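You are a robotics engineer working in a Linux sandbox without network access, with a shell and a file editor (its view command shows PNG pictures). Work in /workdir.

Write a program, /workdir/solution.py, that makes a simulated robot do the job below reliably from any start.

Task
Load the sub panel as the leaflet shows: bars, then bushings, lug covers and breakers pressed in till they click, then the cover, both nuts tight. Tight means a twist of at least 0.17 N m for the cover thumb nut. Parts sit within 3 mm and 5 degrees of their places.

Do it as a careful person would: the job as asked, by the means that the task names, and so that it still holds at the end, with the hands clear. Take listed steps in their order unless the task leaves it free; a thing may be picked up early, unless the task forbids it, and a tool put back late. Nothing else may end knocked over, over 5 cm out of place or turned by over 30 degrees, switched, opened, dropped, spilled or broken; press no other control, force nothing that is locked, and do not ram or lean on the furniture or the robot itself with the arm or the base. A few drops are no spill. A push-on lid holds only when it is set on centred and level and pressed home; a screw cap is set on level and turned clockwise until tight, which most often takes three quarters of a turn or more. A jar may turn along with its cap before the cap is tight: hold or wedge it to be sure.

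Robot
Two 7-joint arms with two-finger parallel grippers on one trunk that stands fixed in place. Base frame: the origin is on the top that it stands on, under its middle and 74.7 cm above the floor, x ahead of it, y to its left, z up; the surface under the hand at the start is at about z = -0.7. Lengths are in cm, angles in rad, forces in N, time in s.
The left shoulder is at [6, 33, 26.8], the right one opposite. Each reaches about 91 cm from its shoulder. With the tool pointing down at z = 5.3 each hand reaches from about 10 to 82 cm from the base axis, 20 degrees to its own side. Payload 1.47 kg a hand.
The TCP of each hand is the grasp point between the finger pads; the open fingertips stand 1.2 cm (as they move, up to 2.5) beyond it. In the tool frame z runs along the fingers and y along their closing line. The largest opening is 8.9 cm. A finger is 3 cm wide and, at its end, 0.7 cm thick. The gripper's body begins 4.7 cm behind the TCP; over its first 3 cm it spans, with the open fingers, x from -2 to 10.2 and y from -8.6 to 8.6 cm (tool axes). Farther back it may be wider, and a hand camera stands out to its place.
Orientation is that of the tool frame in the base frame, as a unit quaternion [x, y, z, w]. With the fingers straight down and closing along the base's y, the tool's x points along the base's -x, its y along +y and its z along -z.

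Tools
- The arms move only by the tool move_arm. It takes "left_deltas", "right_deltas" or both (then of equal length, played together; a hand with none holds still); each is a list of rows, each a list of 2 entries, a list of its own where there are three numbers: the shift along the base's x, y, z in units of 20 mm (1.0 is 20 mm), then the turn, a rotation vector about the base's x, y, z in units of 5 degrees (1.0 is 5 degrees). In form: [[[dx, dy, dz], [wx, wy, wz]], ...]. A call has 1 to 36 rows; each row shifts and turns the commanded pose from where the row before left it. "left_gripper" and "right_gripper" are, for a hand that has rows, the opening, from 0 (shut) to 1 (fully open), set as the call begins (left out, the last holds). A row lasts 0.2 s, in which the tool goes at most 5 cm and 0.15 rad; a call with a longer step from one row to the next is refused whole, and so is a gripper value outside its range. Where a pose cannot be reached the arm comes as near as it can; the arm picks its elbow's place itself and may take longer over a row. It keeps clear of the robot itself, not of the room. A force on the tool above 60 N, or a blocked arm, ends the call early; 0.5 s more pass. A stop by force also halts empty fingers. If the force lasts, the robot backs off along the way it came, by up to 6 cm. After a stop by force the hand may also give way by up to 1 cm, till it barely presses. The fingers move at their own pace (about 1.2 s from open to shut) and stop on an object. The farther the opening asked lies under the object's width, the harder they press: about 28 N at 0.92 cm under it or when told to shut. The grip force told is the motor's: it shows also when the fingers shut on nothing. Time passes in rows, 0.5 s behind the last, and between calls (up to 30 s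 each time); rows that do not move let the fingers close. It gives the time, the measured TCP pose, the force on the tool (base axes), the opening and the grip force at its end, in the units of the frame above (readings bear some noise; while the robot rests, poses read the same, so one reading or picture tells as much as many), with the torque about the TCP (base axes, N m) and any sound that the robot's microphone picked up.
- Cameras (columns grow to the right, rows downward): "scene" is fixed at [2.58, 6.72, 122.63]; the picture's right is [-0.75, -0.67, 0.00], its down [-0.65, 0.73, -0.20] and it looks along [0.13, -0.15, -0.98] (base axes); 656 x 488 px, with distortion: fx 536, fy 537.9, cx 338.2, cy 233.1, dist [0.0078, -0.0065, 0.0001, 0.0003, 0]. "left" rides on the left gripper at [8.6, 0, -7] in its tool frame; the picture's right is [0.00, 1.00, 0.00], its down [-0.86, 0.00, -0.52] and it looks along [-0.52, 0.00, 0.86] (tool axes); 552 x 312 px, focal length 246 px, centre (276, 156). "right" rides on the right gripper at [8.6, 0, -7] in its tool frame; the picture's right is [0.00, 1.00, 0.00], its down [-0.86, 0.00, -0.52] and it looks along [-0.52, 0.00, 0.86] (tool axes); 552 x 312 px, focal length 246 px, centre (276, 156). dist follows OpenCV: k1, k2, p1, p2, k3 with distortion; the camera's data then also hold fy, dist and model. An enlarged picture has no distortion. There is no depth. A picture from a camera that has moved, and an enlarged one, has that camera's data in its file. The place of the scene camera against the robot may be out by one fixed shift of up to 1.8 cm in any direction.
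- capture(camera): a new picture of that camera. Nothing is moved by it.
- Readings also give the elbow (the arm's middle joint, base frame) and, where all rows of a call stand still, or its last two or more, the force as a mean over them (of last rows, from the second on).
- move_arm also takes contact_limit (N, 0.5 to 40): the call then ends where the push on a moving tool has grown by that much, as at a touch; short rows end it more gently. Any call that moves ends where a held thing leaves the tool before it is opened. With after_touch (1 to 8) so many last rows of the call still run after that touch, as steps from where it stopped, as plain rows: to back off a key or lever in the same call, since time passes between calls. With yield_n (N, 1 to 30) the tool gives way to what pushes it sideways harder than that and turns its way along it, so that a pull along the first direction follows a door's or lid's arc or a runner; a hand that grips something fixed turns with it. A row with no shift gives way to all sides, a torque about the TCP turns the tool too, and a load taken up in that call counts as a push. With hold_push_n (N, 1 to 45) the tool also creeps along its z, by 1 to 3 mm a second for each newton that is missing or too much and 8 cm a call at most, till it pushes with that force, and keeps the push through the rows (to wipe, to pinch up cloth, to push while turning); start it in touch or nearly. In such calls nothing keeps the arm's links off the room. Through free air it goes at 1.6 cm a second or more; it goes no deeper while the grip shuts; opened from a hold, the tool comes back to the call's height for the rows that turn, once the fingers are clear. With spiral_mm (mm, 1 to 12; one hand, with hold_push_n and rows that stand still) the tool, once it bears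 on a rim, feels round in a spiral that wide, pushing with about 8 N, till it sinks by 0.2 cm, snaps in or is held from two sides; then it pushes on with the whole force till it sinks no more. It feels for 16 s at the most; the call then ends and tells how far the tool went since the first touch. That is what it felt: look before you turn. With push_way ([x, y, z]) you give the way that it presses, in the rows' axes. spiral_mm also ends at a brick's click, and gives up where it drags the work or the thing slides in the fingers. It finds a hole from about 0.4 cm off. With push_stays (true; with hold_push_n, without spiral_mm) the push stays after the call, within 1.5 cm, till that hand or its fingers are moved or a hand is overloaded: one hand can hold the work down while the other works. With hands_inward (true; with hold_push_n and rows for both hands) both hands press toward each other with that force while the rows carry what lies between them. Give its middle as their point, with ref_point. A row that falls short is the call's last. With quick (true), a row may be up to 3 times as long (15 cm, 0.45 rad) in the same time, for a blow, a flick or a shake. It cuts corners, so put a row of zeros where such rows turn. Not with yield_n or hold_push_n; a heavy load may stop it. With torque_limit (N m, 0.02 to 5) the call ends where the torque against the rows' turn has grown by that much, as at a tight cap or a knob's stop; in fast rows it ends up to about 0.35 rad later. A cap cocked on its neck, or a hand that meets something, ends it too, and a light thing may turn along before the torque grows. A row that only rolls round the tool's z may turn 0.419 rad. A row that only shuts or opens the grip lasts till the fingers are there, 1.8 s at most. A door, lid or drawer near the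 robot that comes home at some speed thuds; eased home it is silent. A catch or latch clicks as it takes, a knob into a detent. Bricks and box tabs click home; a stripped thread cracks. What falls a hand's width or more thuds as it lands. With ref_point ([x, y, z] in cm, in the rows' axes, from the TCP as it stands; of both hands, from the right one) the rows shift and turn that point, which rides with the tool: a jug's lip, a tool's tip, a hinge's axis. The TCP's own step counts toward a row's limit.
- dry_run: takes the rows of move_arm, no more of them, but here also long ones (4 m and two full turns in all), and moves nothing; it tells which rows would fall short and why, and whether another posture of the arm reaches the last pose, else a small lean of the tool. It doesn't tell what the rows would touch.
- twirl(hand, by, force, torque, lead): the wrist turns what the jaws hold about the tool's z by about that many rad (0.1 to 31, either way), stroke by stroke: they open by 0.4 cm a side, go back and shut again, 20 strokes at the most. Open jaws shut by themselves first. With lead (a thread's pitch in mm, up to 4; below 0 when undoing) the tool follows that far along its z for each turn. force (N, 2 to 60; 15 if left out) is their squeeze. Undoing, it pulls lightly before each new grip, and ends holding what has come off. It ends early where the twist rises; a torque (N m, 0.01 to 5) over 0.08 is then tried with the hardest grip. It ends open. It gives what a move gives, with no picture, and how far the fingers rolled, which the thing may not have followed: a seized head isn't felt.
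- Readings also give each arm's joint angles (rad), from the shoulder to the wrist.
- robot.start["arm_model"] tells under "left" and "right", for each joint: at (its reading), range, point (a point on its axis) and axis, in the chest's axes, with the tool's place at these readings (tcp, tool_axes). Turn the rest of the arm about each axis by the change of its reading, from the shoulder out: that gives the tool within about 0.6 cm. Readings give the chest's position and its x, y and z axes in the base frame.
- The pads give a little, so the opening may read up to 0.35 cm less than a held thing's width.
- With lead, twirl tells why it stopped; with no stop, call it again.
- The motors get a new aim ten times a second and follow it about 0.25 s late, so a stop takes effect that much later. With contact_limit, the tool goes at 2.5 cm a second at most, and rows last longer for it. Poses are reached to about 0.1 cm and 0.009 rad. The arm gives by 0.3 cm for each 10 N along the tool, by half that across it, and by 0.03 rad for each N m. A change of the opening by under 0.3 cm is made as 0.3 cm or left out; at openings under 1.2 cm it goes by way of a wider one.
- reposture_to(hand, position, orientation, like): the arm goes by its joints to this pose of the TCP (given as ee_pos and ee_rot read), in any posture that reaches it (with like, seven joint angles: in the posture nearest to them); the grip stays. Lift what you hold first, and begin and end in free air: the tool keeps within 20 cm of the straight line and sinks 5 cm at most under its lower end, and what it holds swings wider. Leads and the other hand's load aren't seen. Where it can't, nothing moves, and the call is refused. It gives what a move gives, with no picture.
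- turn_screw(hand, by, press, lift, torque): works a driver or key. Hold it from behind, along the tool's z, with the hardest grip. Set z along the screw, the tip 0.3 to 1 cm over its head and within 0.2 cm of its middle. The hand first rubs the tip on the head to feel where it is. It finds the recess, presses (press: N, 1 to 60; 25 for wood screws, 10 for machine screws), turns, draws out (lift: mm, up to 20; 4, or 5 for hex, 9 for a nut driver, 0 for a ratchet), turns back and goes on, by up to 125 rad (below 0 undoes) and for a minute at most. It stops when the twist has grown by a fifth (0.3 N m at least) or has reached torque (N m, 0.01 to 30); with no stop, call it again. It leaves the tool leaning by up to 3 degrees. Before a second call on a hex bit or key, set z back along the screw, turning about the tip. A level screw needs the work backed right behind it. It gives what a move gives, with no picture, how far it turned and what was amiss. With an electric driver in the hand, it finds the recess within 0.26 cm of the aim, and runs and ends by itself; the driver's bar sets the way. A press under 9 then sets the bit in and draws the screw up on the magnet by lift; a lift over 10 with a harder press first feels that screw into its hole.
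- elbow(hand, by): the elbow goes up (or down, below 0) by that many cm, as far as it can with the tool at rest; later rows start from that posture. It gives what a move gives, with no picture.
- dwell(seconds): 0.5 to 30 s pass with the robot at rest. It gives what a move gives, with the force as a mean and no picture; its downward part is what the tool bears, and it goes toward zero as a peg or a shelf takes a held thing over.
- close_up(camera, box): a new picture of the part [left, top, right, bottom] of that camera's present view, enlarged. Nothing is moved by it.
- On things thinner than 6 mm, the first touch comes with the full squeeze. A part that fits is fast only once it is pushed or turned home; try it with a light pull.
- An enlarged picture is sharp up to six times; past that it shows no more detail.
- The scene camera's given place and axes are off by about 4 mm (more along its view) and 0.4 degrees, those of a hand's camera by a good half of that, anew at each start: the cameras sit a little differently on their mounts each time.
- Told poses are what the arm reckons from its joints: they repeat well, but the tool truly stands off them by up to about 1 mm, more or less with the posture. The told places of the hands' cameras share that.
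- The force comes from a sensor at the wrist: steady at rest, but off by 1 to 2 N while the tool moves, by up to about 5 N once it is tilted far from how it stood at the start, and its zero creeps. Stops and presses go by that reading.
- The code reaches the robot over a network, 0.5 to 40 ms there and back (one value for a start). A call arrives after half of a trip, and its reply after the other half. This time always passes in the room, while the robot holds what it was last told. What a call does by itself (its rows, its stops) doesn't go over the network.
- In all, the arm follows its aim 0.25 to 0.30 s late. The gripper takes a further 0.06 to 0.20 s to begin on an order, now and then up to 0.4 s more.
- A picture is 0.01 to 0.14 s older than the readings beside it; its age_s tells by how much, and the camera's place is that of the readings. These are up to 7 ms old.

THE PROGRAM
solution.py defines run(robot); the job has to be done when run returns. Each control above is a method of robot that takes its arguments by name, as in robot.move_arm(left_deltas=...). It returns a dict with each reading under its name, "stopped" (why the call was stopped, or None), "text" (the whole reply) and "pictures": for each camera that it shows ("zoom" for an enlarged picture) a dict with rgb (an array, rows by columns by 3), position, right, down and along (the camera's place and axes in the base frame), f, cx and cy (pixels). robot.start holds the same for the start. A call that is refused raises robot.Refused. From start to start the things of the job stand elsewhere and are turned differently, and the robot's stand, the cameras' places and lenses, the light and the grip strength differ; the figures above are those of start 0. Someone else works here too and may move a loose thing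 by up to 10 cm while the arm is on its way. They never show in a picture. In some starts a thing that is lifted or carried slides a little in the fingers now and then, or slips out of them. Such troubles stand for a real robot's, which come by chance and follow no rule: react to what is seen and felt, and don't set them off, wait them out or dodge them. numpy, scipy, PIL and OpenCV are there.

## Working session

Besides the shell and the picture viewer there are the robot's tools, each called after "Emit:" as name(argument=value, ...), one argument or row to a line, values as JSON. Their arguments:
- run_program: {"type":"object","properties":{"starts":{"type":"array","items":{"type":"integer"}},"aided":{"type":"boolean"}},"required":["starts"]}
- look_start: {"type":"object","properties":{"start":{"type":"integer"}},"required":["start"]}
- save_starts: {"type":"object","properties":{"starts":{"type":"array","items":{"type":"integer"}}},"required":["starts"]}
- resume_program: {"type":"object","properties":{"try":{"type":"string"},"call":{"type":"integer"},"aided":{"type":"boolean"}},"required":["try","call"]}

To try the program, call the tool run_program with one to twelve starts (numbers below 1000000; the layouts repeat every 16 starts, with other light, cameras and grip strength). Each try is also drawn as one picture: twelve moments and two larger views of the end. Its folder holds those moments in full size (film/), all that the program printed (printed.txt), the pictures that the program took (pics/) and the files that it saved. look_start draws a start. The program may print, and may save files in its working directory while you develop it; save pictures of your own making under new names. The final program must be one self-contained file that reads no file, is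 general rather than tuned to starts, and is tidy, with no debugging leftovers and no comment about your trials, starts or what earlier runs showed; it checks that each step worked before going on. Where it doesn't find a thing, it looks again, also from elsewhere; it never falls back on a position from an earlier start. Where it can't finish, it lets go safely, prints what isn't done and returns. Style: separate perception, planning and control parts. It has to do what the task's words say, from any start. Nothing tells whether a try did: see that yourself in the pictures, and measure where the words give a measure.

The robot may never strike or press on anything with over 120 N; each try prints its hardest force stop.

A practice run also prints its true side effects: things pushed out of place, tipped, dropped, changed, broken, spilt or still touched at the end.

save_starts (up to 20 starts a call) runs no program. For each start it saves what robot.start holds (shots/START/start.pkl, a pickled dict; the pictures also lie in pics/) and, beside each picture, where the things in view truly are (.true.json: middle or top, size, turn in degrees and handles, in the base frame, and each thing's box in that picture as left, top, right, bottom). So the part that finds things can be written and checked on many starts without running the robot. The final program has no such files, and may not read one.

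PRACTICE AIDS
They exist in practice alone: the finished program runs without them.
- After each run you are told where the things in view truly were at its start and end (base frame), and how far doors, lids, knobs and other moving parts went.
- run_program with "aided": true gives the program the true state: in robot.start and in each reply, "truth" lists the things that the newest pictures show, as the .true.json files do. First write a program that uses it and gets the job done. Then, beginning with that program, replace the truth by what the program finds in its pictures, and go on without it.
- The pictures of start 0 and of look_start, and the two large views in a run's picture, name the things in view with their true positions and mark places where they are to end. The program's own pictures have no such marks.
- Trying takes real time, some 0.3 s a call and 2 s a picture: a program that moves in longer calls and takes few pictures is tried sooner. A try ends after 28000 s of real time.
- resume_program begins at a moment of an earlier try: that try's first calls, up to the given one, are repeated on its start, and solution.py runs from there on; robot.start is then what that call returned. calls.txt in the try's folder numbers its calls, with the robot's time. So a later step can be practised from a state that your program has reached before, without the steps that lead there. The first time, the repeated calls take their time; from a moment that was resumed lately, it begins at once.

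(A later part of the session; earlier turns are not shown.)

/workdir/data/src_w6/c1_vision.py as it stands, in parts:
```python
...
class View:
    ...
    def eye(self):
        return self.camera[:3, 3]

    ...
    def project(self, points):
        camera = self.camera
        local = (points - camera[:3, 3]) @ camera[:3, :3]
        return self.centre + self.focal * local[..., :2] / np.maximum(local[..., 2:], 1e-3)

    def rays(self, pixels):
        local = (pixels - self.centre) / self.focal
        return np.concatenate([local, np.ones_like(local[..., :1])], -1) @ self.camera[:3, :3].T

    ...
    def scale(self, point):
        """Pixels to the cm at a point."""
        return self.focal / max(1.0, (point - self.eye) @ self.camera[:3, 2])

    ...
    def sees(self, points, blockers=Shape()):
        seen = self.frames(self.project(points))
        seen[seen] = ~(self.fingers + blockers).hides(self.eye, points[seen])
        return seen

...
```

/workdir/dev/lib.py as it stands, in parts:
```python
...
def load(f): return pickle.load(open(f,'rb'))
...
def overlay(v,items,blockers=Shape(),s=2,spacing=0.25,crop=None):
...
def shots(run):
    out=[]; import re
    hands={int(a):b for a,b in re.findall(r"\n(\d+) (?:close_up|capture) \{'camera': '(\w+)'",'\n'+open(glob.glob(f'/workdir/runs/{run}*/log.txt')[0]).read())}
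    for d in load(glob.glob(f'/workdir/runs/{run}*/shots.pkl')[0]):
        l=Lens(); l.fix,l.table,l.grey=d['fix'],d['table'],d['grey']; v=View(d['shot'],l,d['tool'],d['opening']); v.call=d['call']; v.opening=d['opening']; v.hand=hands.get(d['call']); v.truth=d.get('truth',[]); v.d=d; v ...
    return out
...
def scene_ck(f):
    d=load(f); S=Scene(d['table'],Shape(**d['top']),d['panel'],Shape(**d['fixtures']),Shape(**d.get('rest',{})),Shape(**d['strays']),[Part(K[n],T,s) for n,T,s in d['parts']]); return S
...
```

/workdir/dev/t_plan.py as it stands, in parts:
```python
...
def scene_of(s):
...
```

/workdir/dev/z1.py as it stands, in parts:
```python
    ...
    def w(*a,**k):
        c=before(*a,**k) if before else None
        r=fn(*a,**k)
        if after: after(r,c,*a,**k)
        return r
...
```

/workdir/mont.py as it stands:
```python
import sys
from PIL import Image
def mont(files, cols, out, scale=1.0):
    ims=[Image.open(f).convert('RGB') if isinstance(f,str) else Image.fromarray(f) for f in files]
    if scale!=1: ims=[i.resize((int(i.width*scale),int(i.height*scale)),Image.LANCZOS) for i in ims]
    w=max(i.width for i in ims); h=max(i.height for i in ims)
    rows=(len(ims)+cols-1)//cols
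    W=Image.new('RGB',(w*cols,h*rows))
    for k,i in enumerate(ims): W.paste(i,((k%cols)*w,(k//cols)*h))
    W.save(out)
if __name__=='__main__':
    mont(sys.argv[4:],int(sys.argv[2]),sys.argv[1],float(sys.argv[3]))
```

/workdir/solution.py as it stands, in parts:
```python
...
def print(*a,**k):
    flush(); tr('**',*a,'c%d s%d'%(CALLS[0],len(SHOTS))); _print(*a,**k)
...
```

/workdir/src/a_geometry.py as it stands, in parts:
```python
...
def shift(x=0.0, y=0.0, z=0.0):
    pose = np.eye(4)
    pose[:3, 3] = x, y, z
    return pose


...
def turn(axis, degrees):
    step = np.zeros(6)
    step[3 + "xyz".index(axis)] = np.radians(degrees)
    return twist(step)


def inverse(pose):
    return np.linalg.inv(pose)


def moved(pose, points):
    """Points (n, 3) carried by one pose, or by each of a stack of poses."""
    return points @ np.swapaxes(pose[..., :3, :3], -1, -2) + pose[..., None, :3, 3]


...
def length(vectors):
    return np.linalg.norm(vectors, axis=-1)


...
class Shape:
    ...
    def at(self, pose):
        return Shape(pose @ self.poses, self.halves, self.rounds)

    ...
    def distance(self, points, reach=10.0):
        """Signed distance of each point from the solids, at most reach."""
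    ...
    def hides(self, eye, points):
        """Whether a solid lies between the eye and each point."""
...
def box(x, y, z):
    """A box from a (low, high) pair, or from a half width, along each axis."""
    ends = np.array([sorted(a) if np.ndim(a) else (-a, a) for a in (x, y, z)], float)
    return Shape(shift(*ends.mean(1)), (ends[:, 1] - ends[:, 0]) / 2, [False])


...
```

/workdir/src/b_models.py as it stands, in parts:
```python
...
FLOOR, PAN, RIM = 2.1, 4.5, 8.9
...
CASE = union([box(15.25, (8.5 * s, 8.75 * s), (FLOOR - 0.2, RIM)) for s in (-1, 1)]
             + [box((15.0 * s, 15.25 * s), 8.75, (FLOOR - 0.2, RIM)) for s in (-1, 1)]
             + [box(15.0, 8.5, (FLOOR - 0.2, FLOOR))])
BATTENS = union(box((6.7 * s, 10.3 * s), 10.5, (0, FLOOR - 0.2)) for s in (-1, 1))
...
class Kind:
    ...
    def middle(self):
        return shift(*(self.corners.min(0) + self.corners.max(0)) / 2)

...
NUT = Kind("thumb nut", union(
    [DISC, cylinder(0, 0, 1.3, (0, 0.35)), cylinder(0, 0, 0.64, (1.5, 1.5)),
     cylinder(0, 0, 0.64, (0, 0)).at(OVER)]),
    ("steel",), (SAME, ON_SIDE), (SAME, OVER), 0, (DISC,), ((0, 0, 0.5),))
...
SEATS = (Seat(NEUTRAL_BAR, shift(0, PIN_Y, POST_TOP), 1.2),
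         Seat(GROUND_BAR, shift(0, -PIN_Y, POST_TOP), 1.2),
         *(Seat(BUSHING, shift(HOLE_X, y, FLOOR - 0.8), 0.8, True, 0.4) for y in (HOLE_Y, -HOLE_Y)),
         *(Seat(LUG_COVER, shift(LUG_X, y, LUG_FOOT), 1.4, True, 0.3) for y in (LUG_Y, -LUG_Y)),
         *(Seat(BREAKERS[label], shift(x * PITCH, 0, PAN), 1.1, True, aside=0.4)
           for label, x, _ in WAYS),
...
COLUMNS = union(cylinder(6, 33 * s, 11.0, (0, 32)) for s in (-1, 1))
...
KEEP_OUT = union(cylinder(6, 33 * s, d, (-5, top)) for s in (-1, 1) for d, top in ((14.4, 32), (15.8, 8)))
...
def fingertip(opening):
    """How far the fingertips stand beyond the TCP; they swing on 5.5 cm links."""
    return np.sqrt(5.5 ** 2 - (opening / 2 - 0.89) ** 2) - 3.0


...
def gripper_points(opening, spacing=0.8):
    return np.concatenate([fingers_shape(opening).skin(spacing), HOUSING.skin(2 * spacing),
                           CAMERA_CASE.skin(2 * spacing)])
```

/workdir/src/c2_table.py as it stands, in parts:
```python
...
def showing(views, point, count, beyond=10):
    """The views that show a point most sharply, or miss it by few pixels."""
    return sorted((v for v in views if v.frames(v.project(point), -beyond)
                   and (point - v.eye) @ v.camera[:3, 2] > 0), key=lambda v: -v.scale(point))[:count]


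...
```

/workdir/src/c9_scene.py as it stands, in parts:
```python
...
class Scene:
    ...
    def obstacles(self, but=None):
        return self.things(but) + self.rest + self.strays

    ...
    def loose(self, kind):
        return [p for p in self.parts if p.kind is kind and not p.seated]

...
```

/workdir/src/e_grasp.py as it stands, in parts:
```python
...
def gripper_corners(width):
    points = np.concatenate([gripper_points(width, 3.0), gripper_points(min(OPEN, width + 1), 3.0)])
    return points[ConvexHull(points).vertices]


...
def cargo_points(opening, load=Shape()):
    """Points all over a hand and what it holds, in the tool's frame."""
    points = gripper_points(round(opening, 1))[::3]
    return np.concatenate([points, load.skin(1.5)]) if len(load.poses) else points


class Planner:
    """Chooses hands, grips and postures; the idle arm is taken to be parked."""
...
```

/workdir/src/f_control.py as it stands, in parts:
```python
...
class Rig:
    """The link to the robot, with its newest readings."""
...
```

```bash
cd /workdir; tail -40 runs/041_start16/solution.py; cat > dev/r.py <<'E'
from lib import *
P=load('/workdir/runs/041_start16/probe.pkl'); print(len(P))
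for p in P[:60]:
    print([ (np.round(x,2) if isinstance(x,(float,np.floating)) else (x[-150:] if isinstance(x,str) else (x if np.ndim(x)==0 else '..'))) for x in (p.values() if isinstance(p,dict) else p)])
E
cd dev; python3 r.py | cut -c1-260
```

```text
      fixtures=vars(S.fixtures),strays=vars(S.strays),parts=[(p.kind.name,p.pose,p.seated) for p in S.parts],call=CALLS[0])
def checkpoint(job,name):
    pickle.dump(state(job),open('ck_%s.pkl'%name,'wb')); print('checkpoint',name,'call',CALLS[0],'t %.0f'%job.rig.reading['time'])
START=[None]
def begin(robot,ck=None):
    if ck is None:
        START[0]=robot.start; return Job(robot)
    d=pickle.load(open(ck,'rb')); now=robot.start; START[0]=d['start']
    class Proxy:
        start=d['start']
        def __getattr__(s,n): return getattr(robot,n)
    job=Job(Proxy()); CALLS[0]=d['call']
    job.rig.reading=now if 'left_ee_pos' in now else robot.dwell(seconds=0.5)
    for h in job.hands: vars(h.lens).update(d['lens'][h.name])
    S=job.scene; S.table,S.top,S.panel=d['table'],Shape(**d['top']),d['panel']
    S.fixtures=Shape(**d['fixtures']); S.strays=Shape(**d['strays']); S.parts[:]=[Part(K[n],T,s) for n,T,s in d['parts']]
    return job
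def finish(first=0):
    pickle.dump(SHOTS[first:],open('shots.pkl','wb')); open('log.txt','w').write('\n'.join(LOGF))
def brief(job,hand,tag=''):
    r=job.rig.reading; t=r['text']
    print(tag,'F',np.array(r[hand.name+'_wrist_force']),'open',r[hand.name+'_opening'],'stop:',r['stopped'],'| sound:',r.get('sound'))
def run(robot):
    job=begin(robot); S=job.scene; S.strays = box((-10, 90), 120, (-5, 11)) + box((49, 90), 120, (0, 28)); hand=job.rig.hands['left']; out=[]
    for flip in (0,1):
      for pitch in (0,20,45):
        d=np.array([0.8,-0.6,0]); base=shift(*(np.array([6,33,24])+d*(24 if flip else 30)))@turn('z',np.degrees(np.arctan2(d[1],d[0])))@turn('y',180+pitch)
        poses=np.array([base@turn('z',a) for a in range(0,360,90)]); q,o=hand.chain.postures_for(poses)
        ok=(np.abs(q[:,4])>1.5)==flip; q=q[ok]
        if not len(q): print('none',flip,pitch); continue
        q=q[np.argmin(np.abs(q[:,6])+np.abs(q[:,2]))]
        try: job.skills.go(hand,q)
        except Trouble as e: print(flip,pitch,e); continue
        for op in (OPEN,3.0) if pitch==0 else (OPEN,):
          hand.set_opening(op)
          for roll in range(-150,151,15 if op>5 else 75):
            T=hand.pose; steps=[np.r_[0,0,-20,T[:3,2]*np.radians(roll)]]+[np.r_[-d*0.8,0,0,0]]*34
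            rows=[[(s[:3]/2).tolist(),(np.degrees(s[3:])/5).tolist()] for s in steps]
            r=robot.dry_run(left_deltas=rows); out.append(dict(flip=flip,pitch=pitch,op=op,roll=roll,T=T,q=hand.posture,steps=steps,r={k:v for k,v in r.items() if k not in('pictures','truth')}))
    pickle.dump(out,open('probe.pkl','wb')); print(str(out[0]['r'])[:700])
94
[0, 0, np.float64(8.88), -150, '..', '..', '..', {'stopped': None, 'text': 'left hand would fall short: row 15, 16, 17, 18, 19, 20, 21, 22, 23, 24, 25, 26, 27, 28, 29, 30, 31, 32, 33, 34, 35 (row 15: joint 4, 7 at its end (1 is at the shoulder); short by 0.6 c
[0, 0, np.float64(8.88), -135, '..', '..', '..', {'stopped': None, 'text': "left hand would fall short: row 16, 17, 18, 19, 20, 21, 22, 23, 24, 25, 26, 27, 28, 29, 30, 31, 32, 33, 34, 35 (row 16: the arm would meet the robot's body; short by 0.8 cm and 0.0 rad
[0, 0, np.float64(8.88), -120, '..', '..', '..', {'stopped': None, 'text': 'left hand would fall short: row 18, 19, 20, 21, 22, 23, 24, 25, 26, 27, 28, 29, 30, 31, 32, 33, 34, 35 (row 18: joint 2, 4 at its end (1 is at the shoulder); short by 0.7 cm and 0.0 ra
[0, 0, np.float64(8.88), -105, '..', '..', '..', {'stopped': None, 'text': 'left hand would fall short: row 18, 19, 20, 21, 22, 23, 24, 25, 26, 27, 28, 29, 30, 31, 32, 33, 34, 35 (row 18: joint 2, 4 at its end (1 is at the shoulder); short by 0.7 cm and 0.0 ra
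[0, 0, np.float64(8.88), -90, '..', '..', '..', {'stopped': None, 'text': 'left hand would fall short: row 18, 19, 20, 21, 22, 23, 24, 25, 26, 27, 28, 29, 30, 31, 32, 33, 34, 35 (row 18: joint 2, 4 at its end (1 is at the shoulder); short by 0.7 cm and 0.0 rad
[0, 0, np.float64(8.88), -75, '..', '..', '..', {'stopped': None, 'text': 'left hand would fall short: row 18, 19, 20, 21, 22, 23, 24, 25, 26, 27, 28, 29, 30, 31, 32, 33, 34, 35 (row 18: joint 2, 4 at its end (1 is at the shoulder); short by 0.7 cm and 0.0 rad
[0, 0, np.float64(8.88), -60, '..', '..', '..', {'stopped': None, 'text': 'left hand would fall short: row 18, 19, 20, 21, 22, 23, 24, 25, 26, 27, 28, 29, 30, 31, 32, 33, 34, 35 (row 18: joint 2, 4 at its end (1 is at the shoulder); short by 0.8 cm and 0.0 rad
[0, 0, np.float64(8.88), -45, '..', '..', '..', {'stopped': None, 'text': 'left hand would fall short: row 18, 19, 20, 21, 22, 23, 24, 25, 26, 27, 28, 29, 30, 31, 32, 33, 34, 35 (row 18: joint 2, 4 at its end (1 is at the shoulder); short by 0.8 cm and 0.0 rad
[0, 0, np.float64(8.88), -30, '..', '..', '..', {'stopped': None, 'text': 'left hand would fall short: row 18, 19, 20, 21, 22, 23, 24, 25, 26, 27, 28, 29, 30, 31, 32, 33, 34, 35 (row 18: joint 2, 4 at its end (1 is at the shoulder); short by 0.8 cm and 0.0 rad
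[0, 0, np.float64(8.88), -15, '..', '..', '..', {'stopped': None, 'text': 'left hand would fall short: row 18, 19, 20, 21, 22, 23, 24, 25, 26, 27, 28, 29, 30, 31, 32, 33, 34, 35 (row 18: joint 2, 4 at its end (1 is at the shoulder); short by 0.8 cm and 0.0 rad
[0, 0, np.float64(8.88), 0, '..', '..', '..', {'stopped': None, 'text': 'left hand would fall short: row 18, 19, 20, 21, 22, 23, 24, 25, 26, 27, 28, 29, 30, 31, 32, 33, 34, 35 (row 18: joint 2, 4 at its end (1 is at the shoulder); short by 0.8 cm and 0.0 rad; 
[0, 0, np.float64(8.88), 15, '..', '..', '..', {'stopped': None, 'text': 'left hand would fall short: row 18, 19, 20, 21, 22, 23, 24, 25, 26, 27, 28, 29, 30, 31, 32, 33, 34, 35 (row 18: joint 2, 4 at its end (1 is at the shoulder); short by 0.8 cm and 0.0 rad;
[0, 0, np.float64(8.88), 30, '..', '..', '..', {'stopped': None, 'text': 'left hand would fall short: row 18, 19, 20, 21, 22, 23, 24, 25, 26, 27, 28, 29, 30, 31, 32, 33, 34, 35 (row 18: joint 2, 4 at its end (1 is at the shoulder); short by 0.8 cm and 0.0 rad;
[0, 0, np.float64(8.88), 45, '..', '..', '..', {'stopped': None, 'text': 'left hand would fall short: row 18, 19, 20, 21, 22, 23, 24, 25, 26, 27, 28, 29, 30, 31, 32, 33, 34, 35 (row 18: joint 2, 4 at its end (1 is at the shoulder); short by 0.8 cm and 0.0 rad;
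[0, 0, np.float64(8.88), 60, '..', '..', '..', {'stopped': None, 'text': 'left hand would fall short: row 18, 19, 20, 21, 22, 23, 24, 25, 26, 27, 28, 29, 30, 31, 32, 33, 34, 35 (row 18: joint 2, 4 at its end (1 is at the shoulder); short by 0.7 cm and 0.0 rad;
[0, 0, np.float64(8.88), 75, '..', '..', '..', {'stopped': None, 'text': 'left hand would fall short: row 18, 19, 20, 21, 22, 23, 24, 25, 26, 27, 28, 29, 30, 31, 32, 33, 34, 35 (row 18: joint 2, 4 at its end (1 is at the shoulder); short by 0.7 cm and 0.0 rad;
[0, 0, np.float64(8.88), 90, '..', '..', '..', {'stopped': None, 'text': 'left hand would fall short: row 18, 19, 20, 21, 22, 23, 24, 25, 26, 27, 28, 29, 30, 31, 32, 33, 34, 35 (row 18: joint 2, 4 at its end (1 is at the shoulder); short by 0.7 cm and 0.0 rad;
[0, 0, np.float64(8.88), 105, '..', '..', '..', {'stopped': None, 'text': 'left hand would fall short: row 18, 19, 20, 21, 22, 23, 24, 25, 26, 27, 28, 29, 30, 31, 32, 33, 34, 35 (row 18: joint 2, 4 at its end (1 is at the shoulder); short by 0.7 cm and 0.0 rad
[0, 0, np.float64(8.88), 120, '..', '..', '..', {'stopped': None, 'text': 'left hand would fall short: row 18, 19, 20, 21, 22, 23, 24, 25, 26, 27, 28, 29, 30, 31, 32, 33, 34, 35 (row 18: joint 2, 4 at its end (1 is at the shoulder); short by 0.7 cm and 0.0 rad
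[0, 0, np.float64(8.88), 135, '..', '..', '..', {'stopped': None, 'text': 'left hand would fall short: row 18, 19, 20, 21, 22, 23, 24, 25, 26, 27, 28, 29, 30, 31, 32, 33, 34, 35 (row 18: joint 4 at its end (1 is at the shoulder); short by 0.7 cm and 0.0 rad; n
[0, 0, np.float64(8.88), 150, '..', '..', '..', {'stopped': None, 'text': 'left hand would fall short: row 18, 19, 20, 21, 22, 23, 24, 25, 26, 27, 28, 29, 30, 31, 32, 33, 34, 35 (row 18: joint 4 at its end (1 is at the shoulder); short by 0.7 cm and 0.0 rad; n
[0, 0, np.float64(3.0), -150, '..', '..', '..', {'stopped': None, 'text': 'left hand would fall short: row 15, 16, 17, 18, 19, 20, 21, 22, 23, 24, 25, 26, 27, 28, 29, 30, 31, 32, 33, 34, 35 (row 15: joint 4, 7 at its end (1 is at the shoulder); short by 0.6 cm
[0, 0, np.float64(3.0), -75, '..', '..', '..', {'stopped': None, 'text': 'left hand would fall short: row 18, 19, 20, 21, 22, 23, 24, 25, 26, 27, 28, 29, 30, 31, 32, 33, 34, 35 (row 18: joint 2, 4 at its end (1 is at the shoulder); short by 0.7 cm and 0.0 rad;
[0, 0, np.float64(3.0), 0, '..', '..', '..', {'stopped': None, 'text': 'left hand would fall short: row 18, 19, 20, 21, 22, 23, 24, 25, 26, 27, 28, 29, 30, 31, 32, 33, 34, 35 (row 18: joint 2, 4 at its end (1 is at the shoulder); short by 0.8 cm and 0.0 rad; n
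[0, 0, np.float64(3.0), 75, '..', '..', '..', {'stopped': None, 'text': 'left hand would fall short: row 18, 19, 20, 21, 22, 23, 24, 25, 26, 27, 28, 29, 30, 31, 32, 33, 34, 35 (row 18: joint 2, 4 at its end (1 is at the shoulder); short by 0.7 cm and 0.0 rad; 
[0, 0, np.float64(3.0), 150, '..', '..', '..', {'stopped': None, 'text': 'left hand would fall short: row 18, 19, 20, 21, 22, 23, 24, 25, 26, 27, 28, 29, 30, 31, 32, 33, 34, 35 (row 18: joint 4 at its end (1 is at the shoulder); short by 0.7 cm and 0.0 rad; no
[0, 20, np.float64(8.88), -150, '..', '..', '..', {'stopped': None, 'text': "left hand would fall short: row 24, 25, 26, 27, 28, 29, 30, 31, 32, 33, 34, 35 (row 24: the arm would meet the robot's body; short by 0.7 cm and 0.0 rad; no clear posture reaches the 
[0, 20, np.float64(8.88), -135, '..', '..', '..', {'stopped': None, 'text': "left hand would fall short: row 24, 25, 26, 27, 28, 29, 30, 31, 32, 33, 34, 35 (row 24: the arm would meet the robot's body; short by 0.3 cm and 0.0 rad; no clear posture reaches the 
[0, 20, np.float64(8.88), -120, '..', '..', '..', {'stopped': None, 'text': "left hand would fall short: row 23, 24, 25, 26, 27, 28, 29, 30, 31, 32, 33, 34, 35 (row 23: the arm would meet the robot's body; short by 0.6 cm and 0.0 rad; no clear posture reaches 
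[0, 20, np.float64(8.88), -105, '..', '..', '..', {'stopped': None, 'text': "left hand would fall short: row 23, 24, 25, 26, 27, 28, 29, 30, 31, 32, 33, 34, 35 (row 23: the arm would meet the robot's body; short by 1.0 cm and 0.0 rad; no clear posture reaches 
[0, 20, np.float64(8.88), -90, '..', '..', '..', {'stopped': None, 'text': "left hand would fall short: row 22, 23, 24, 25, 26, 27, 28, 29, 30, 31, 32, 33, 34, 35 (row 22: the arm would meet the robot's body; short by 0.5 cm and 0.0 rad; no clear posture reach
[0, 20, np.float64(8.88), -75, '..', '..', '..', {'stopped': None, 'text': "left hand would fall short: row 22, 23, 24, 25, 26, 27, 28, 29, 30, 31, 32, 33, 34, 35 (row 22: the arm would meet the robot's body; short by 0.4 cm and 0.0 rad; no clear posture reach
[0, 20, np.float64(8.88), -60, '..', '..', '..', {'stopped': None, 'text': "left hand would fall short: row 23, 24, 25, 26, 27, 28, 29, 30, 31, 32, 33, 34, 35 (row 23: the arm would meet the robot's body; short by 0.9 cm and 0.0 rad; no clear posture reaches t
[0, 20, np.float64(8.88), -45, '..', '..', '..', {'stopped': None, 'text': "left hand would fall short: row 23, 24, 25, 26, 27, 28, 29, 30, 31, 32, 33, 34, 35 (row 23: the arm would meet the robot's body; short by 0.3 cm and 0.0 rad; no clear posture reaches t
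[0, 20, np.float64(8.88), -30, '..', '..', '..', {'stopped': None, 'text': "left hand would fall short: row 25, 26, 27, 28, 29, 30, 31, 32, 33, 34, 35 (row 25: the arm would meet the robot's body; short by 0.8 cm and 0.0 rad; no clear posture reaches the last 
[0, 20, np.float64(8.88), -15, '..', '..', '..', {'stopped': None, 'text': "left hand would fall short: row 25, 26, 27, 28, 29, 30, 31, 32, 33, 34, 35 (row 25: the arm would meet the robot's body; short by 0.7 cm and 0.0 rad; no clear posture reaches the last 
[0, 20, np.float64(8.88), 0, '..', '..', '..', {'stopped': None, 'text': "left hand would fall short: row 28, 29, 30, 31, 32, 33, 34, 35 (row 28: the arm would meet the robot's body; short by 0.9 cm and 0.0 rad; no clear posture reaches the last pose from here
[0, 20, np.float64(8.88), 15, '..', '..', '..', {'stopped': None, 'text': "left hand would fall short: row 28, 29, 30, 31, 32, 33, 34, 35 (row 28: the arm would meet the robot's body; short by 1.0 cm and 0.0 rad; no clear posture reaches the last pose from her
[0, 20, np.float64(8.88), 30, '..', '..', '..', {'stopped': None, 'text': 'left hand would fall short: row 25, 26, 27, 28, 29, 30, 31, 32, 33, 34, 35 (row 25: joint 4 at its end (1 is at the shoulder); short by 0.7 cm and 0.0 rad; no clear posture reaches the 
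[0, 20, np.float64(8.88), 45, '..', '..', '..', {'stopped': None, 'text': "left hand would fall short: row 24, 25, 26, 27, 28, 29, 30, 31, 32, 33, 34, 35 (row 24: the arm would meet the robot's body; short by 0.3 cm and 0.0 rad; no clear posture reaches the la
[0, 20, np.float64(8.88), 60, '..', '..', '..', {'stopped': None, 'text': "left hand would fall short: row 23, 24, 25, 26, 27, 28, 29, 30, 31, 32, 33, 34, 35 (row 23: the arm would meet the robot's body; short by 0.6 cm and 0.0 rad; no clear posture reaches th
[0, 20, np.float64(8.88), 75, '..', '..', '..', {'stopped': None, 'text': "left hand would fall short: row 23, 24, 25, 26, 27, 28, 29, 30, 31, 32, 33, 34, 35 (row 23: the arm would meet the robot's body; short by 1.0 cm and 0.0 rad; no clear posture reaches th
[0, 20, np.float64(8.88), 90, '..', '..', '..', {'stopped': None, 'text': "left hand would fall short: row 22, 23, 24, 25, 26, 27, 28, 29, 30, 31, 32, 33, 34, 35 (row 22: the arm would meet the robot's body; short by 0.5 cm and 0.0 rad; no clear posture reache
[0, 20, np.float64(8.88), 105, '..', '..', '..', {'stopped': None, 'text': "left hand would fall short: row 22, 23, 24, 25, 26, 27, 28, 29, 30, 31, 32, 33, 34, 35 (row 22: the arm would meet the robot's body; short by 0.4 cm and 0.0 rad; no clear posture reach
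[0, 20, np.float64(8.88), 120, '..', '..', '..', {'stopped': None, 'text': "left hand would fall short: row 23, 24, 25, 26, 27, 28, 29, 30, 31, 32, 33, 34, 35 (row 23: the arm would meet the robot's body; short by 0.9 cm and 0.0 rad; no clear posture reaches t
[0, 20, np.float64(8.88), 135, '..', '..', '..', {'stopped': None, 'text': "left hand would fall short: row 23, 24, 25, 26, 27, 28, 29, 30, 31, 32, 33, 34, 35 (row 23: the arm would meet the robot's body; short by 0.3 cm and 0.0 rad; no clear posture reaches t
[0, 20, np.float64(8.88), 150, '..', '..', '..', {'stopped': None, 'text': "left hand would fall short: row 25, 26, 27, 28, 29, 30, 31, 32, 33, 34, 35 (row 25: the arm would meet the robot's body; short by 0.7 cm and 0.0 rad; no clear posture reaches the last 
[0, 45, np.float64(8.88), -150, '..', '..', '..', {'stopped': None, 'text': "left hand would fall short: row 27, 28, 29, 30, 31, 32, 33, 34, 35 (row 27: the arm would meet the robot's body; short by 0.8 cm and 0.0 rad; no clear posture reaches the last pose fr
[0, 45, np.float64(8.88), -135, '..', '..', '..', {'stopped': None, 'text': "left hand would fall short: row 25, 26, 27, 28, 29, 30, 31, 32, 33, 34, 35 (row 25: the arm would meet the robot's body; short by 0.4 cm and 0.0 rad; no clear posture reaches the last
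[0, 45, np.float64(8.88), -120, '..', '..', '..', {'stopped': None, 'text': "left hand would fall short: row 24, 25, 26, 27, 28, 29, 30, 31, 32, 33, 34, 35 (row 24: the arm would meet the robot's body; short by 0.6 cm and 0.0 rad; no clear posture reaches the 
[0, 45, np.float64(8.88), -105, '..', '..', '..', {'stopped': None, 'text': "left hand would fall short: row 24, 25, 26, 27, 28, 29, 30, 31, 32, 33, 34, 35 (row 24: the arm would meet the robot's body; short by 1.0 cm and 0.0 rad; no clear posture reaches the 
[0, 45, np.float64(8.88), -90, '..', '..', '..', {'stopped': None, 'text': "left hand would fall short: row 24, 25, 26, 27, 28, 29, 30, 31, 32, 33, 34, 35 (row 24: the arm would meet the robot's body; short by 0.9 cm and 0.0 rad; no clear posture reaches the l
[0, 45, np.float64(8.88), -75, '..', '..', '..', {'stopped': None, 'text': "left hand would fall short: row 24, 25, 26, 27, 28, 29, 30, 31, 32, 33, 34, 35 (row 24: the arm would meet the robot's body; short by 1.0 cm and 0.0 rad; no clear posture reaches the l
[0, 45, np.float64(8.88), -60, '..', '..', '..', {'stopped': None, 'text': "left hand would fall short: row 24, 25, 26, 27, 28, 29, 30, 31, 32, 33, 34, 35 (row 24: the arm would meet the robot's body; short by 1.0 cm and 0.0 rad; no clear posture reaches the l
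[0, 45, np.float64(8.88), -45, '..', '..', '..', {'stopped': None, 'text': "left hand would fall short: row 24, 25, 26, 27, 28, 29, 30, 31, 32, 33, 34, 35 (row 24: the arm would meet the robot's body; short by 0.4 cm and 0.0 rad; no clear posture reaches the l
[0, 45, np.float64(8.88), -30, '..', '..', '..', {'stopped': None, 'text': "left hand would fall short: row 26, 27, 28, 29, 30, 31, 32, 33, 34, 35 (row 26: the arm would meet the robot's body; short by 1.1 cm and 0.0 rad; no clear posture reaches the last pose
[0, 45, np.float64(8.88), -15, '..', '..', '..', {'stopped': None, 'text': "left hand would fall short: row 27, 28, 29, 30, 31, 32, 33, 34, 35 (row 27: the arm would meet the robot's body; short by 0.9 cm and 0.0 rad; no clear posture reaches the last pose fro
[0, 45, np.float64(8.88), 0, '..', '..', '..', {'stopped': None, 'text': "left hand would fall short: row 28, 29, 30, 31, 32, 33, 34, 35 (row 28: the arm would meet the robot's body; short by 0.6 cm and 0.0 rad; no clear posture reaches the last pose from here
[0, 45, np.float64(8.88), 15, '..', '..', '..', {'stopped': None, 'text': "left hand would fall short: row 29, 30, 31, 32, 33, 34, 35 (row 29: the arm would meet the robot's body; short by 1.0 cm and 0.0 rad; no clear posture reaches the last pose from here)",
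[0, 45, np.float64(8.88), 30, '..', '..', '..', {'stopped': None, 'text': "left hand would fall short: row 27, 28, 29, 30, 31, 32, 33, 34, 35 (row 27: the arm would meet the robot's body; short by 0.8 cm and 0.0 rad; no clear posture reaches the last pose from
```

```bash
cd /workdir; cat > dev/r.py <<'E'
from t_plan import *
for s,xy in ((18,(18.3,26.7)),(21,(15.5,29.2))):
  for cover in (0,1):
    S=scene_of(s); rig=Rig(R); pl=Planner(list(rig.hands.values()),S)
    for seat in SEATS[:-3+cover]:
        p=S.loose(seat.kind)[0]; p.pose=S.panel@seat.pose; p.seated=True
    part=min(S.loose(NUT),key=lambda p:length(p.middle[:2]-xy))
    near=(S.obstacles(part)+KEEP_OUT).near(part.middle,25); res=[]
    for slant in (0,-10,10,-20,20):
      best=[]
      for pitch in range(-75,76,15):
        for aside in (-1.0,0,1.0):
            base=turn('x',slant)@turn('y',180+pitch)@shift(aside,0,0.5-fingertip(2.64))
            lo=moved(base,gripper_corners(2.64))[:,2].min()+0.95
            up=max(0,0.15-lo)
            if up>0.9: continue
            tools=np.array([shift(*xy,S.table+0.95+up)@turn('z',a)@base for a in range(0,360,5)])
            room=near.distance(moved(tools,gripper_points(3.0,0.7)),1.5).min(1)
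            k=room.argmax(); best.append((round(float(room[k]),2),pitch,aside,5*int(k),round(float(up),2)))
      print(s,'cover',cover,'slant',slant,sorted(best)[::-1][:4])
E
cd dev; time python3 r.py
```

```text
18 cover 0 slant 0 [(-0.09, 0, 0, 95, 0.0), (-0.11, 15, 1.0, 275, 0.0), (-0.11, 15, 0, 275, 0.07), (-0.11, 0, 1.0, 220, 0.0)]
18 cover 0 slant -10 [(-0.1, 15, -1.0, 45, 0.7), (-0.1, -30, -1.0, 90, 0.27), (-0.11, 30, 0, 30, 0.76), (-0.11, 0, 1.0, 255, 0.08)]
18 cover 0 slant 10 [(-0.1, 30, 1.0, 270, 0.27), (-0.1, -15, 1.0, 225, 0.7), (-0.11, 30, 0, 290, 0.76), (-0.11, 15, 0, 100, 0.44)]
18 cover 0 slant -20 [(-0.07, 0, -1.0, 160, 0.49), (-0.11, 45, 1.0, 40, 0.7), (-0.11, 0, 1.0, 285, 0.49), (-0.11, -15, 0, 285, 0.84)]
18 cover 0 slant 20 [(-0.1, -15, -1.0, 200, 0.6), (-0.11, 60, 1.0, 245, 0.69), (-0.11, 30, 1.0, 110, 0.67), (-0.11, 15, 0, 105, 0.84)]
18 cover 1 slant 0 [(-0.1, 0, 0, 95, 0.0), (-0.11, 0, 1.0, 220, 0.0), (-0.11, 0, -1.0, 40, 0.0), (-0.12, 60, 0, 70, 0.75)]
18 cover 1 slant -10 [(-0.11, 15, -1.0, 45, 0.7), (-0.11, 0, 1.0, 255, 0.08), (-0.11, 0, -1.0, 160, 0.08), (-0.11, -15, 0, 280, 0.44)]
18 cover 1 slant 10 [(-0.11, 15, 0, 100, 0.44), (-0.11, 0, -1.0, 75, 0.08), (-0.11, -15, 1.0, 225, 0.7), (-0.12, 60, 1.0, 245, 0.29)]
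18 cover 1 slant -20 [(-0.1, 0, -1.0, 160, 0.49), (-0.11, 0, 1.0, 285, 0.49), (-0.11, -15, 0, 285, 0.84), (-0.11, -30, -1.0, 290, 0.67)]
18 cover 1 slant 20 [(-0.11, 60, 1.0, 245, 0.69), (-0.11, 30, 1.0, 110, 0.67), (-0.11, 15, 0, 105, 0.84), (-0.11, 0, -1.0, 105, 0.49)]
21 cover 0 slant 0 [(0.57, -15, 1.0, 170, 0.33), (0.0, -15, 0, 165, 0.07), (-0.08, -30, 1.0, 205, 0.88), (-0.09, 30, -1.0, 25, 0.88)]
21 cover 0 slant -10 [(0.64, -15, 1.0, 175, 0.7), (0.15, -15, 0, 175, 0.44), (-0.09, 60, 1.0, 265, 0.29), (-0.09, 30, 0, 305, 0.76)]
21 cover 0 slant 10 [(0.3, -15, 1.0, 165, 0.7), (0.13, -15, 0, 135, 0.44), (0.08, -30, 0, 180, 0.76), (-0.02, 15, -1.0, 30, 0.7)]
21 cover 0 slant -20 [(0.2, -15, 0, 180, 0.84), (0.16, 0, 1.0, 195, 0.49), (0.09, 0, -1.0, 305, 0.49), (0.01, 60, 1.0, 260, 0.69)]
21 cover 0 slant 20 [(0.53, -15, 0, 155, 0.84), (0.16, 0, 1.0, 135, 0.49), (0.16, 0, -1.0, 15, 0.49), (0.05, 15, 0, 5, 0.84)]
21 cover 1 slant 0 [(0.22, -15, 1.0, 190, 0.33), (-0.07, -15, 0, 165, 0.07), (-0.09, -30, 1.0, 195, 0.88), (-0.09, -30, 0, 190, 0.38)]
21 cover 1 slant -10 [(-0.05, -15, 1.0, 185, 0.7), (-0.09, 60, 1.0, 265, 0.29), (-0.11, 45, 1.0, 335, 0.3), (-0.11, 15, -1.0, 295, 0.7)]
21 cover 1 slant 10 [(0.01, -15, 1.0, 185, 0.7), (-0.05, 15, -1.0, 30, 0.7), (-0.05, -30, 0, 185, 0.76), (-0.06, -15, 0, 130, 0.44)]
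21 cover 1 slant -20 [(0.09, 0, -1.0, 305, 0.49), (0.01, 60, 1.0, 260, 0.69), (0.01, -15, 0, 155, 0.84), (-0.07, 0, 1.0, 195, 0.49)]
21 cover 1 slant 20 [(0.16, 0, -1.0, 15, 0.49), (0.01, -15, 0, 145, 0.84), (-0.07, 0, 1.0, 135, 0.49), (-0.09, 15, 0, 10, 0.84)]
real	0m5.365s
user	0m5.239s
sys	0m0.295s
```

```bash
cd /workdir; cat > dev/r.py <<'E'
from t_plan import *
s,xy=18,(18.3,26.7)
for cover in (0,1):
    S=scene_of(s); rig=Rig(R); pl=Planner(list(rig.hands.values()),S)
    for seat in SEATS[:-3+cover]:
        p=S.loose(seat.kind)[0]; p.pose=S.panel@seat.pose; p.seated=True
    part=min(S.loose(NUT),key=lambda p:length(p.middle[:2]-xy))
    near=(S.obstacles(part)+KEEP_OUT+box(15.25,8.75,(1.9,RIM)).at(S.panel)).near(part.middle,15); res=[]
    for aside in (0.5,1.0,1.2,1.35,1.5):
      best=[]
      for pitch in range(-65,66,5):
        for slant in range(-30,31,5):
          for sg in (-1,1):
            base=turn('x',slant)@turn('y',180+pitch)@shift(sg*aside,0,0.3-fingertip(2.64))
            lo=moved(base,gripper_corners(2.64))[:,2].min()+0.7
            up=max(0,0.15-lo)
            if 0.7+up+1.32*np.sin(np.radians(abs(slant)))>1.5: continue
            tools=np.array([shift(*xy,S.table+0.7+up)@turn('z',a)@base for a in range(0,360,4)])
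            room=near.distance(moved(tools,cargo_points(3.0)),1.5).min(1); o=np.argsort(-room)[:6]
            room=near.distance(moved(tools[o],gripper_points(3.0,0.35)),1.5).min(1)
            k=room.argmax(); best.append((round(float(room[k]),2),pitch,slant,sg,4*int(o[k]),round(float(up),2)))
      print('cover',cover,'aside',aside,sorted(best)[::-1][:4])
E
cd dev; time python3 r.py; cd ..; ls runs/040_start18/film | head -20; ls shots/2 shots/2/pics
```

```text
cover 0 aside 0.5 [(-0.42, 5, -10, -1, 176, 0.3), (-0.45, 10, -10, -1, 184, 0.47), (-0.48, 5, 0, -1, 180, 0.0), (-0.51, 5, -5, -1, 176, 0.1)]
cover 0 aside 1.0 [(-0.31, 5, -10, -1, 184, 0.34), (-0.31, -5, 10, 1, 4, 0.34), (-0.32, 0, 0, -1, 184, 0.0), (-0.33, 5, -5, -1, 176, 0.15)]
cover 0 aside 1.2 [(-0.22, 0, 0, -1, 184, 0.0), (-0.25, 5, -10, -1, 172, 0.36), (-0.3, 0, -5, -1, 184, 0.0), (-0.3, -5, 10, 1, 8, 0.36)]
cover 0 aside 1.35 [(-0.22, 0, 0, -1, 184, 0.0), (-0.22, 0, -15, -1, 172, 0.34), (-0.25, 5, -10, -1, 176, 0.37), (-0.3, 0, -5, -1, 184, 0.0)]
cover 0 aside 1.5 [(-0.15, 0, -15, -1, 172, 0.34), (-0.19, 5, -10, -1, 176, 0.39), (-0.22, 0, 0, -1, 184, 0.0), (-0.28, 0, -5, -1, 172, 0.0)]
cover 1 aside 0.5 [(-0.42, 5, -10, -1, 176, 0.3), (-0.45, 10, -10, -1, 184, 0.47), (-0.48, 5, 0, -1, 180, 0.0), (-0.51, 5, -5, -1, 176, 0.1)]
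cover 1 aside 1.0 [(-0.31, 5, -10, -1, 184, 0.34), (-0.31, -5, 10, 1, 4, 0.34), (-0.32, 0, 0, -1, 184, 0.0), (-0.33, 5, -5, -1, 176, 0.15)]
cover 1 aside 1.2 [(-0.22, 0, 0, -1, 184, 0.0), (-0.25, 5, -10, -1, 172, 0.36), (-0.3, 0, -5, -1, 184, 0.0), (-0.3, -5, 10, 1, 8, 0.36)]
cover 1 aside 1.35 [(-0.22, 0, 0, -1, 184, 0.0), (-0.22, 0, -15, -1, 172, 0.34), (-0.25, 5, -10, -1, 176, 0.37), (-0.3, 0, -5, -1, 184, 0.0)]
cover 1 aside 1.5 [(-0.15, 0, -15, -1, 172, 0.34), (-0.19, 5, -10, -1, 176, 0.39), (-0.22, 0, 0, -1, 184, 0.0), (-0.28, 0, -5, -1, 172, 0.0)]
00_0s.png
01_20s.png
02_36s.png
03_55s.png
04_73s.png
05_124s.png
06_138s.png
07_164s.png
08_196s.png
09_233s.png
10_273s.png
11_312s.png
shots/2:
pics
start.pkl

shots/2/pics:
000_left.json
000_left.png
000_left.true.json
000_right.json
000_right.png
000_right.true.json
000_scene.json
000_scene.png
000_scene.true.json
real	0m16.022s
user	0m14.853s
sys	0m1.364s
```

```bash
cd /workdir; cat > dev/r.py <<'E'
from lib import *
V=shots('040_start18'); f=sorted(glob.glob('/workdir/runs/040_start18/ck_*.pkl'))[0]; S=scene_ck(f)
part=min(S.loose(NUT),key=lambda p:length(p.middle[:2]-(18.3,26.7))); print(part.middle,moved(inverse(S.panel),part.middle[None]))
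c=np.array([18.3,26.7,0.2]); ims=[]
bl=box(15.25,8.75,(1.9,RIM)).at(S.panel)+COLUMNS
for v in [v for v in showing(V,c,30,-15) if not bl.hides(v.eye,c[None])[0]][:4]:
    im=overlay(v,[(BATTENS+CASE,S.panel)],s=5); p=((v.project(c)+0.5)*5).astype(int)
    im=cv2.copyMakeBorder(im,300,300,300,300,0); ims.append(im[p[1]+60:p[1]+540,p[0]:p[0]+600])
while len(ims)<4: ims.append(ims[0]*0)
cv2.imwrite('/workdir/pics/a.png',np.vstack([np.hstack(ims[:2]),np.hstack(ims[2:])])[...,::-1])
E
cd dev; python3 r.py
```

```text
[18.204 26.693  0.248] [[-12.338 -10.132   0.793]]
```

View /workdir/pics/a.png

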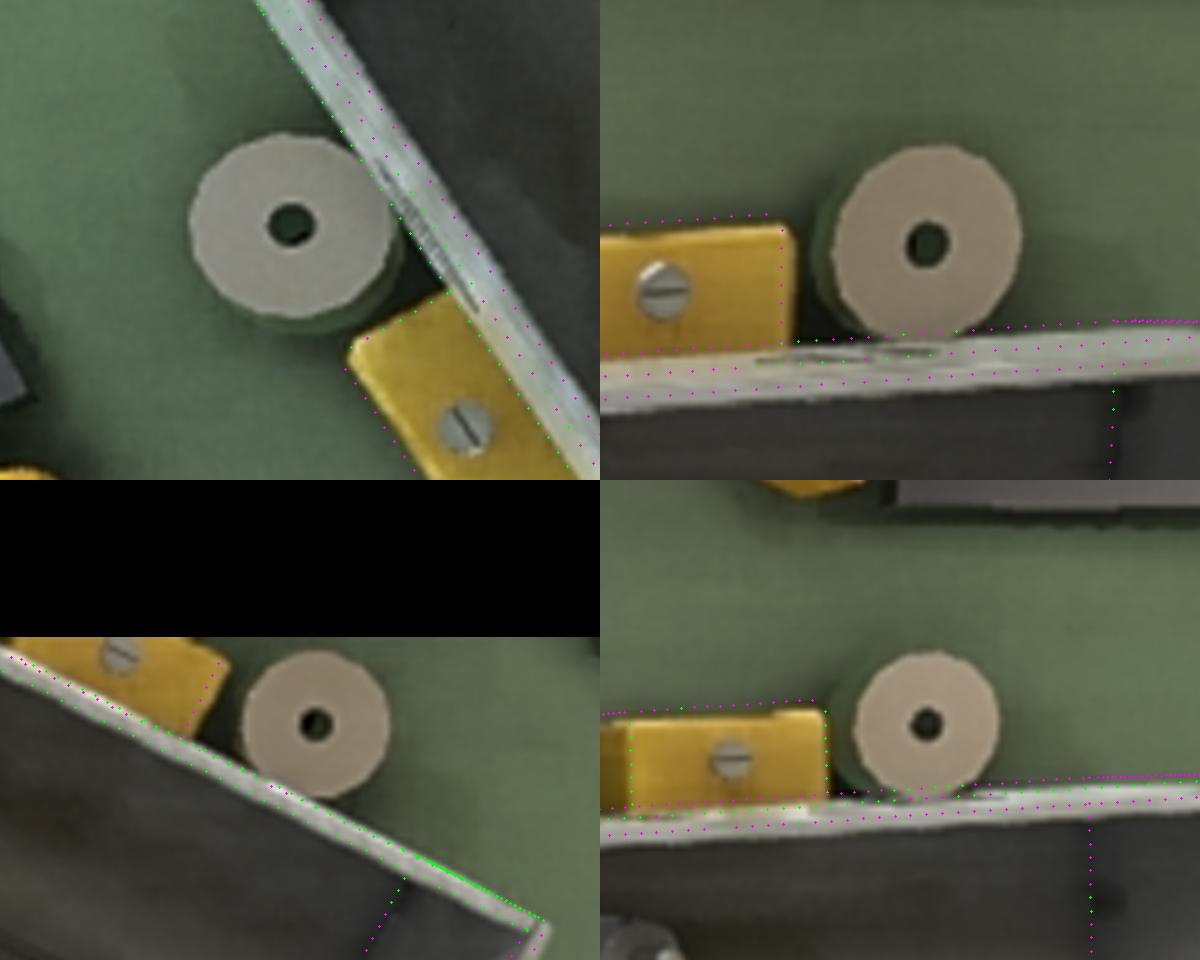

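```bash
cd /workdir; cat > dev/r.py <<'E'
from lib import *
V=shots('040_start18'); f=sorted(glob.glob('/workdir/runs/040_start18/ck_*.pkl'))[0]; S=scene_ck(f)
c=np.array([18.3,26.7,0.2]); ims=[]
for v in V:
    v.lens.fix=[w for w in V if w.hand==v.hand][-1].lens.fix
bl=box(15.25,8.75,(1.9,RIM)).at(S.panel)+COLUMNS
V0=shots('040_start18')
W0=[v for v in showing(V0,c,30,-15) if not bl.hides(v.eye,c[None])[0]][:4]; W=[V[v.number] for v in W0]
def tri(pts):
    A=np.zeros((3,3)); b=np.zeros(3)
    for k,(v,v0,q) in enumerate(zip(W,W0,pts)):
        p=((v0.project(c)+0.5)*5).astype(int); q=np.array(q)-((k%2)*600,(k//2)*480)+(p[0]-300,p[1]-240)
        r=v.rays((q+0.5)/5-0.5); r/=length(r); M=np.eye(3)-np.outer(r,r); A+=M; b+=M@v.eye
    return moved(inverse(S.panel),np.linalg.solve(A,b)[None])
print([moved(inverse(S.panel),v.eye[None]) for v in W])
print('screw',tri([(466,428),(662,290),(121,655),(731,760)]))
print('corner',tri([(345,349),(793,223),(234,663),(826,709)]))
print('hole',tri([(291,225),(927,244),(316,724),(927,724)]))
# side views of battens
ims=[]
for run in ('040_start18','040_start21','040_start25'):
  V=shots(run); S=scene_ck(sorted(glob.glob(f'/workdir/runs/{run}/ck_*.pkl'))[0]); bl=box(15.25,8.75,(1.9,RIM)).at(S.panel)+COLUMNS
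  for a in (-1,1):
    for b in (-1,1):
      c=moved(S.panel,np.array([[8.5*a,10.5*b,1]]))[0]
      for v in showing(V,c,200,-25):
        e=v.eye-c
        if v.sees(c[None],bl)[0] and e[2]/length(e)<0.8 and v.number>80: ims.append((v.scale(c),v,c,S.panel))
ims.sort(key=lambda t:-t[0]); out=[]
for sc,v,c,P in ims[:12:3]:
    im=overlay(v,[(BATTENS+CASE,P)],s=3); p=((v.project(c)+0.5)*3).astype(int)
    im=cv2.copyMakeBorder(im,300,300,300,300,0); out.append(im[p[1]+100:p[1]+500,p[0]:p[0]+600])
cv2.imwrite('/workdir/pics/a.png',np.vstack([np.hstack(out[:2]),np.hstack(out[2:])])[...,::-1])
E
cd dev; python3 r.py
```

```text
[array([[ -0.016, -10.048,  37.986]]), array([[ -0.068, -10.193,  37.98 ]]), array([[-1.461, -9.059, 47.614]]), array([[ 14.482, -10.02 ,  47.689]])]
screw [[-8.505 -9.695  1.923]]
corner [[-10.435 -10.49    1.614]]
hole [[-12.308 -10.124   1.642]]
```

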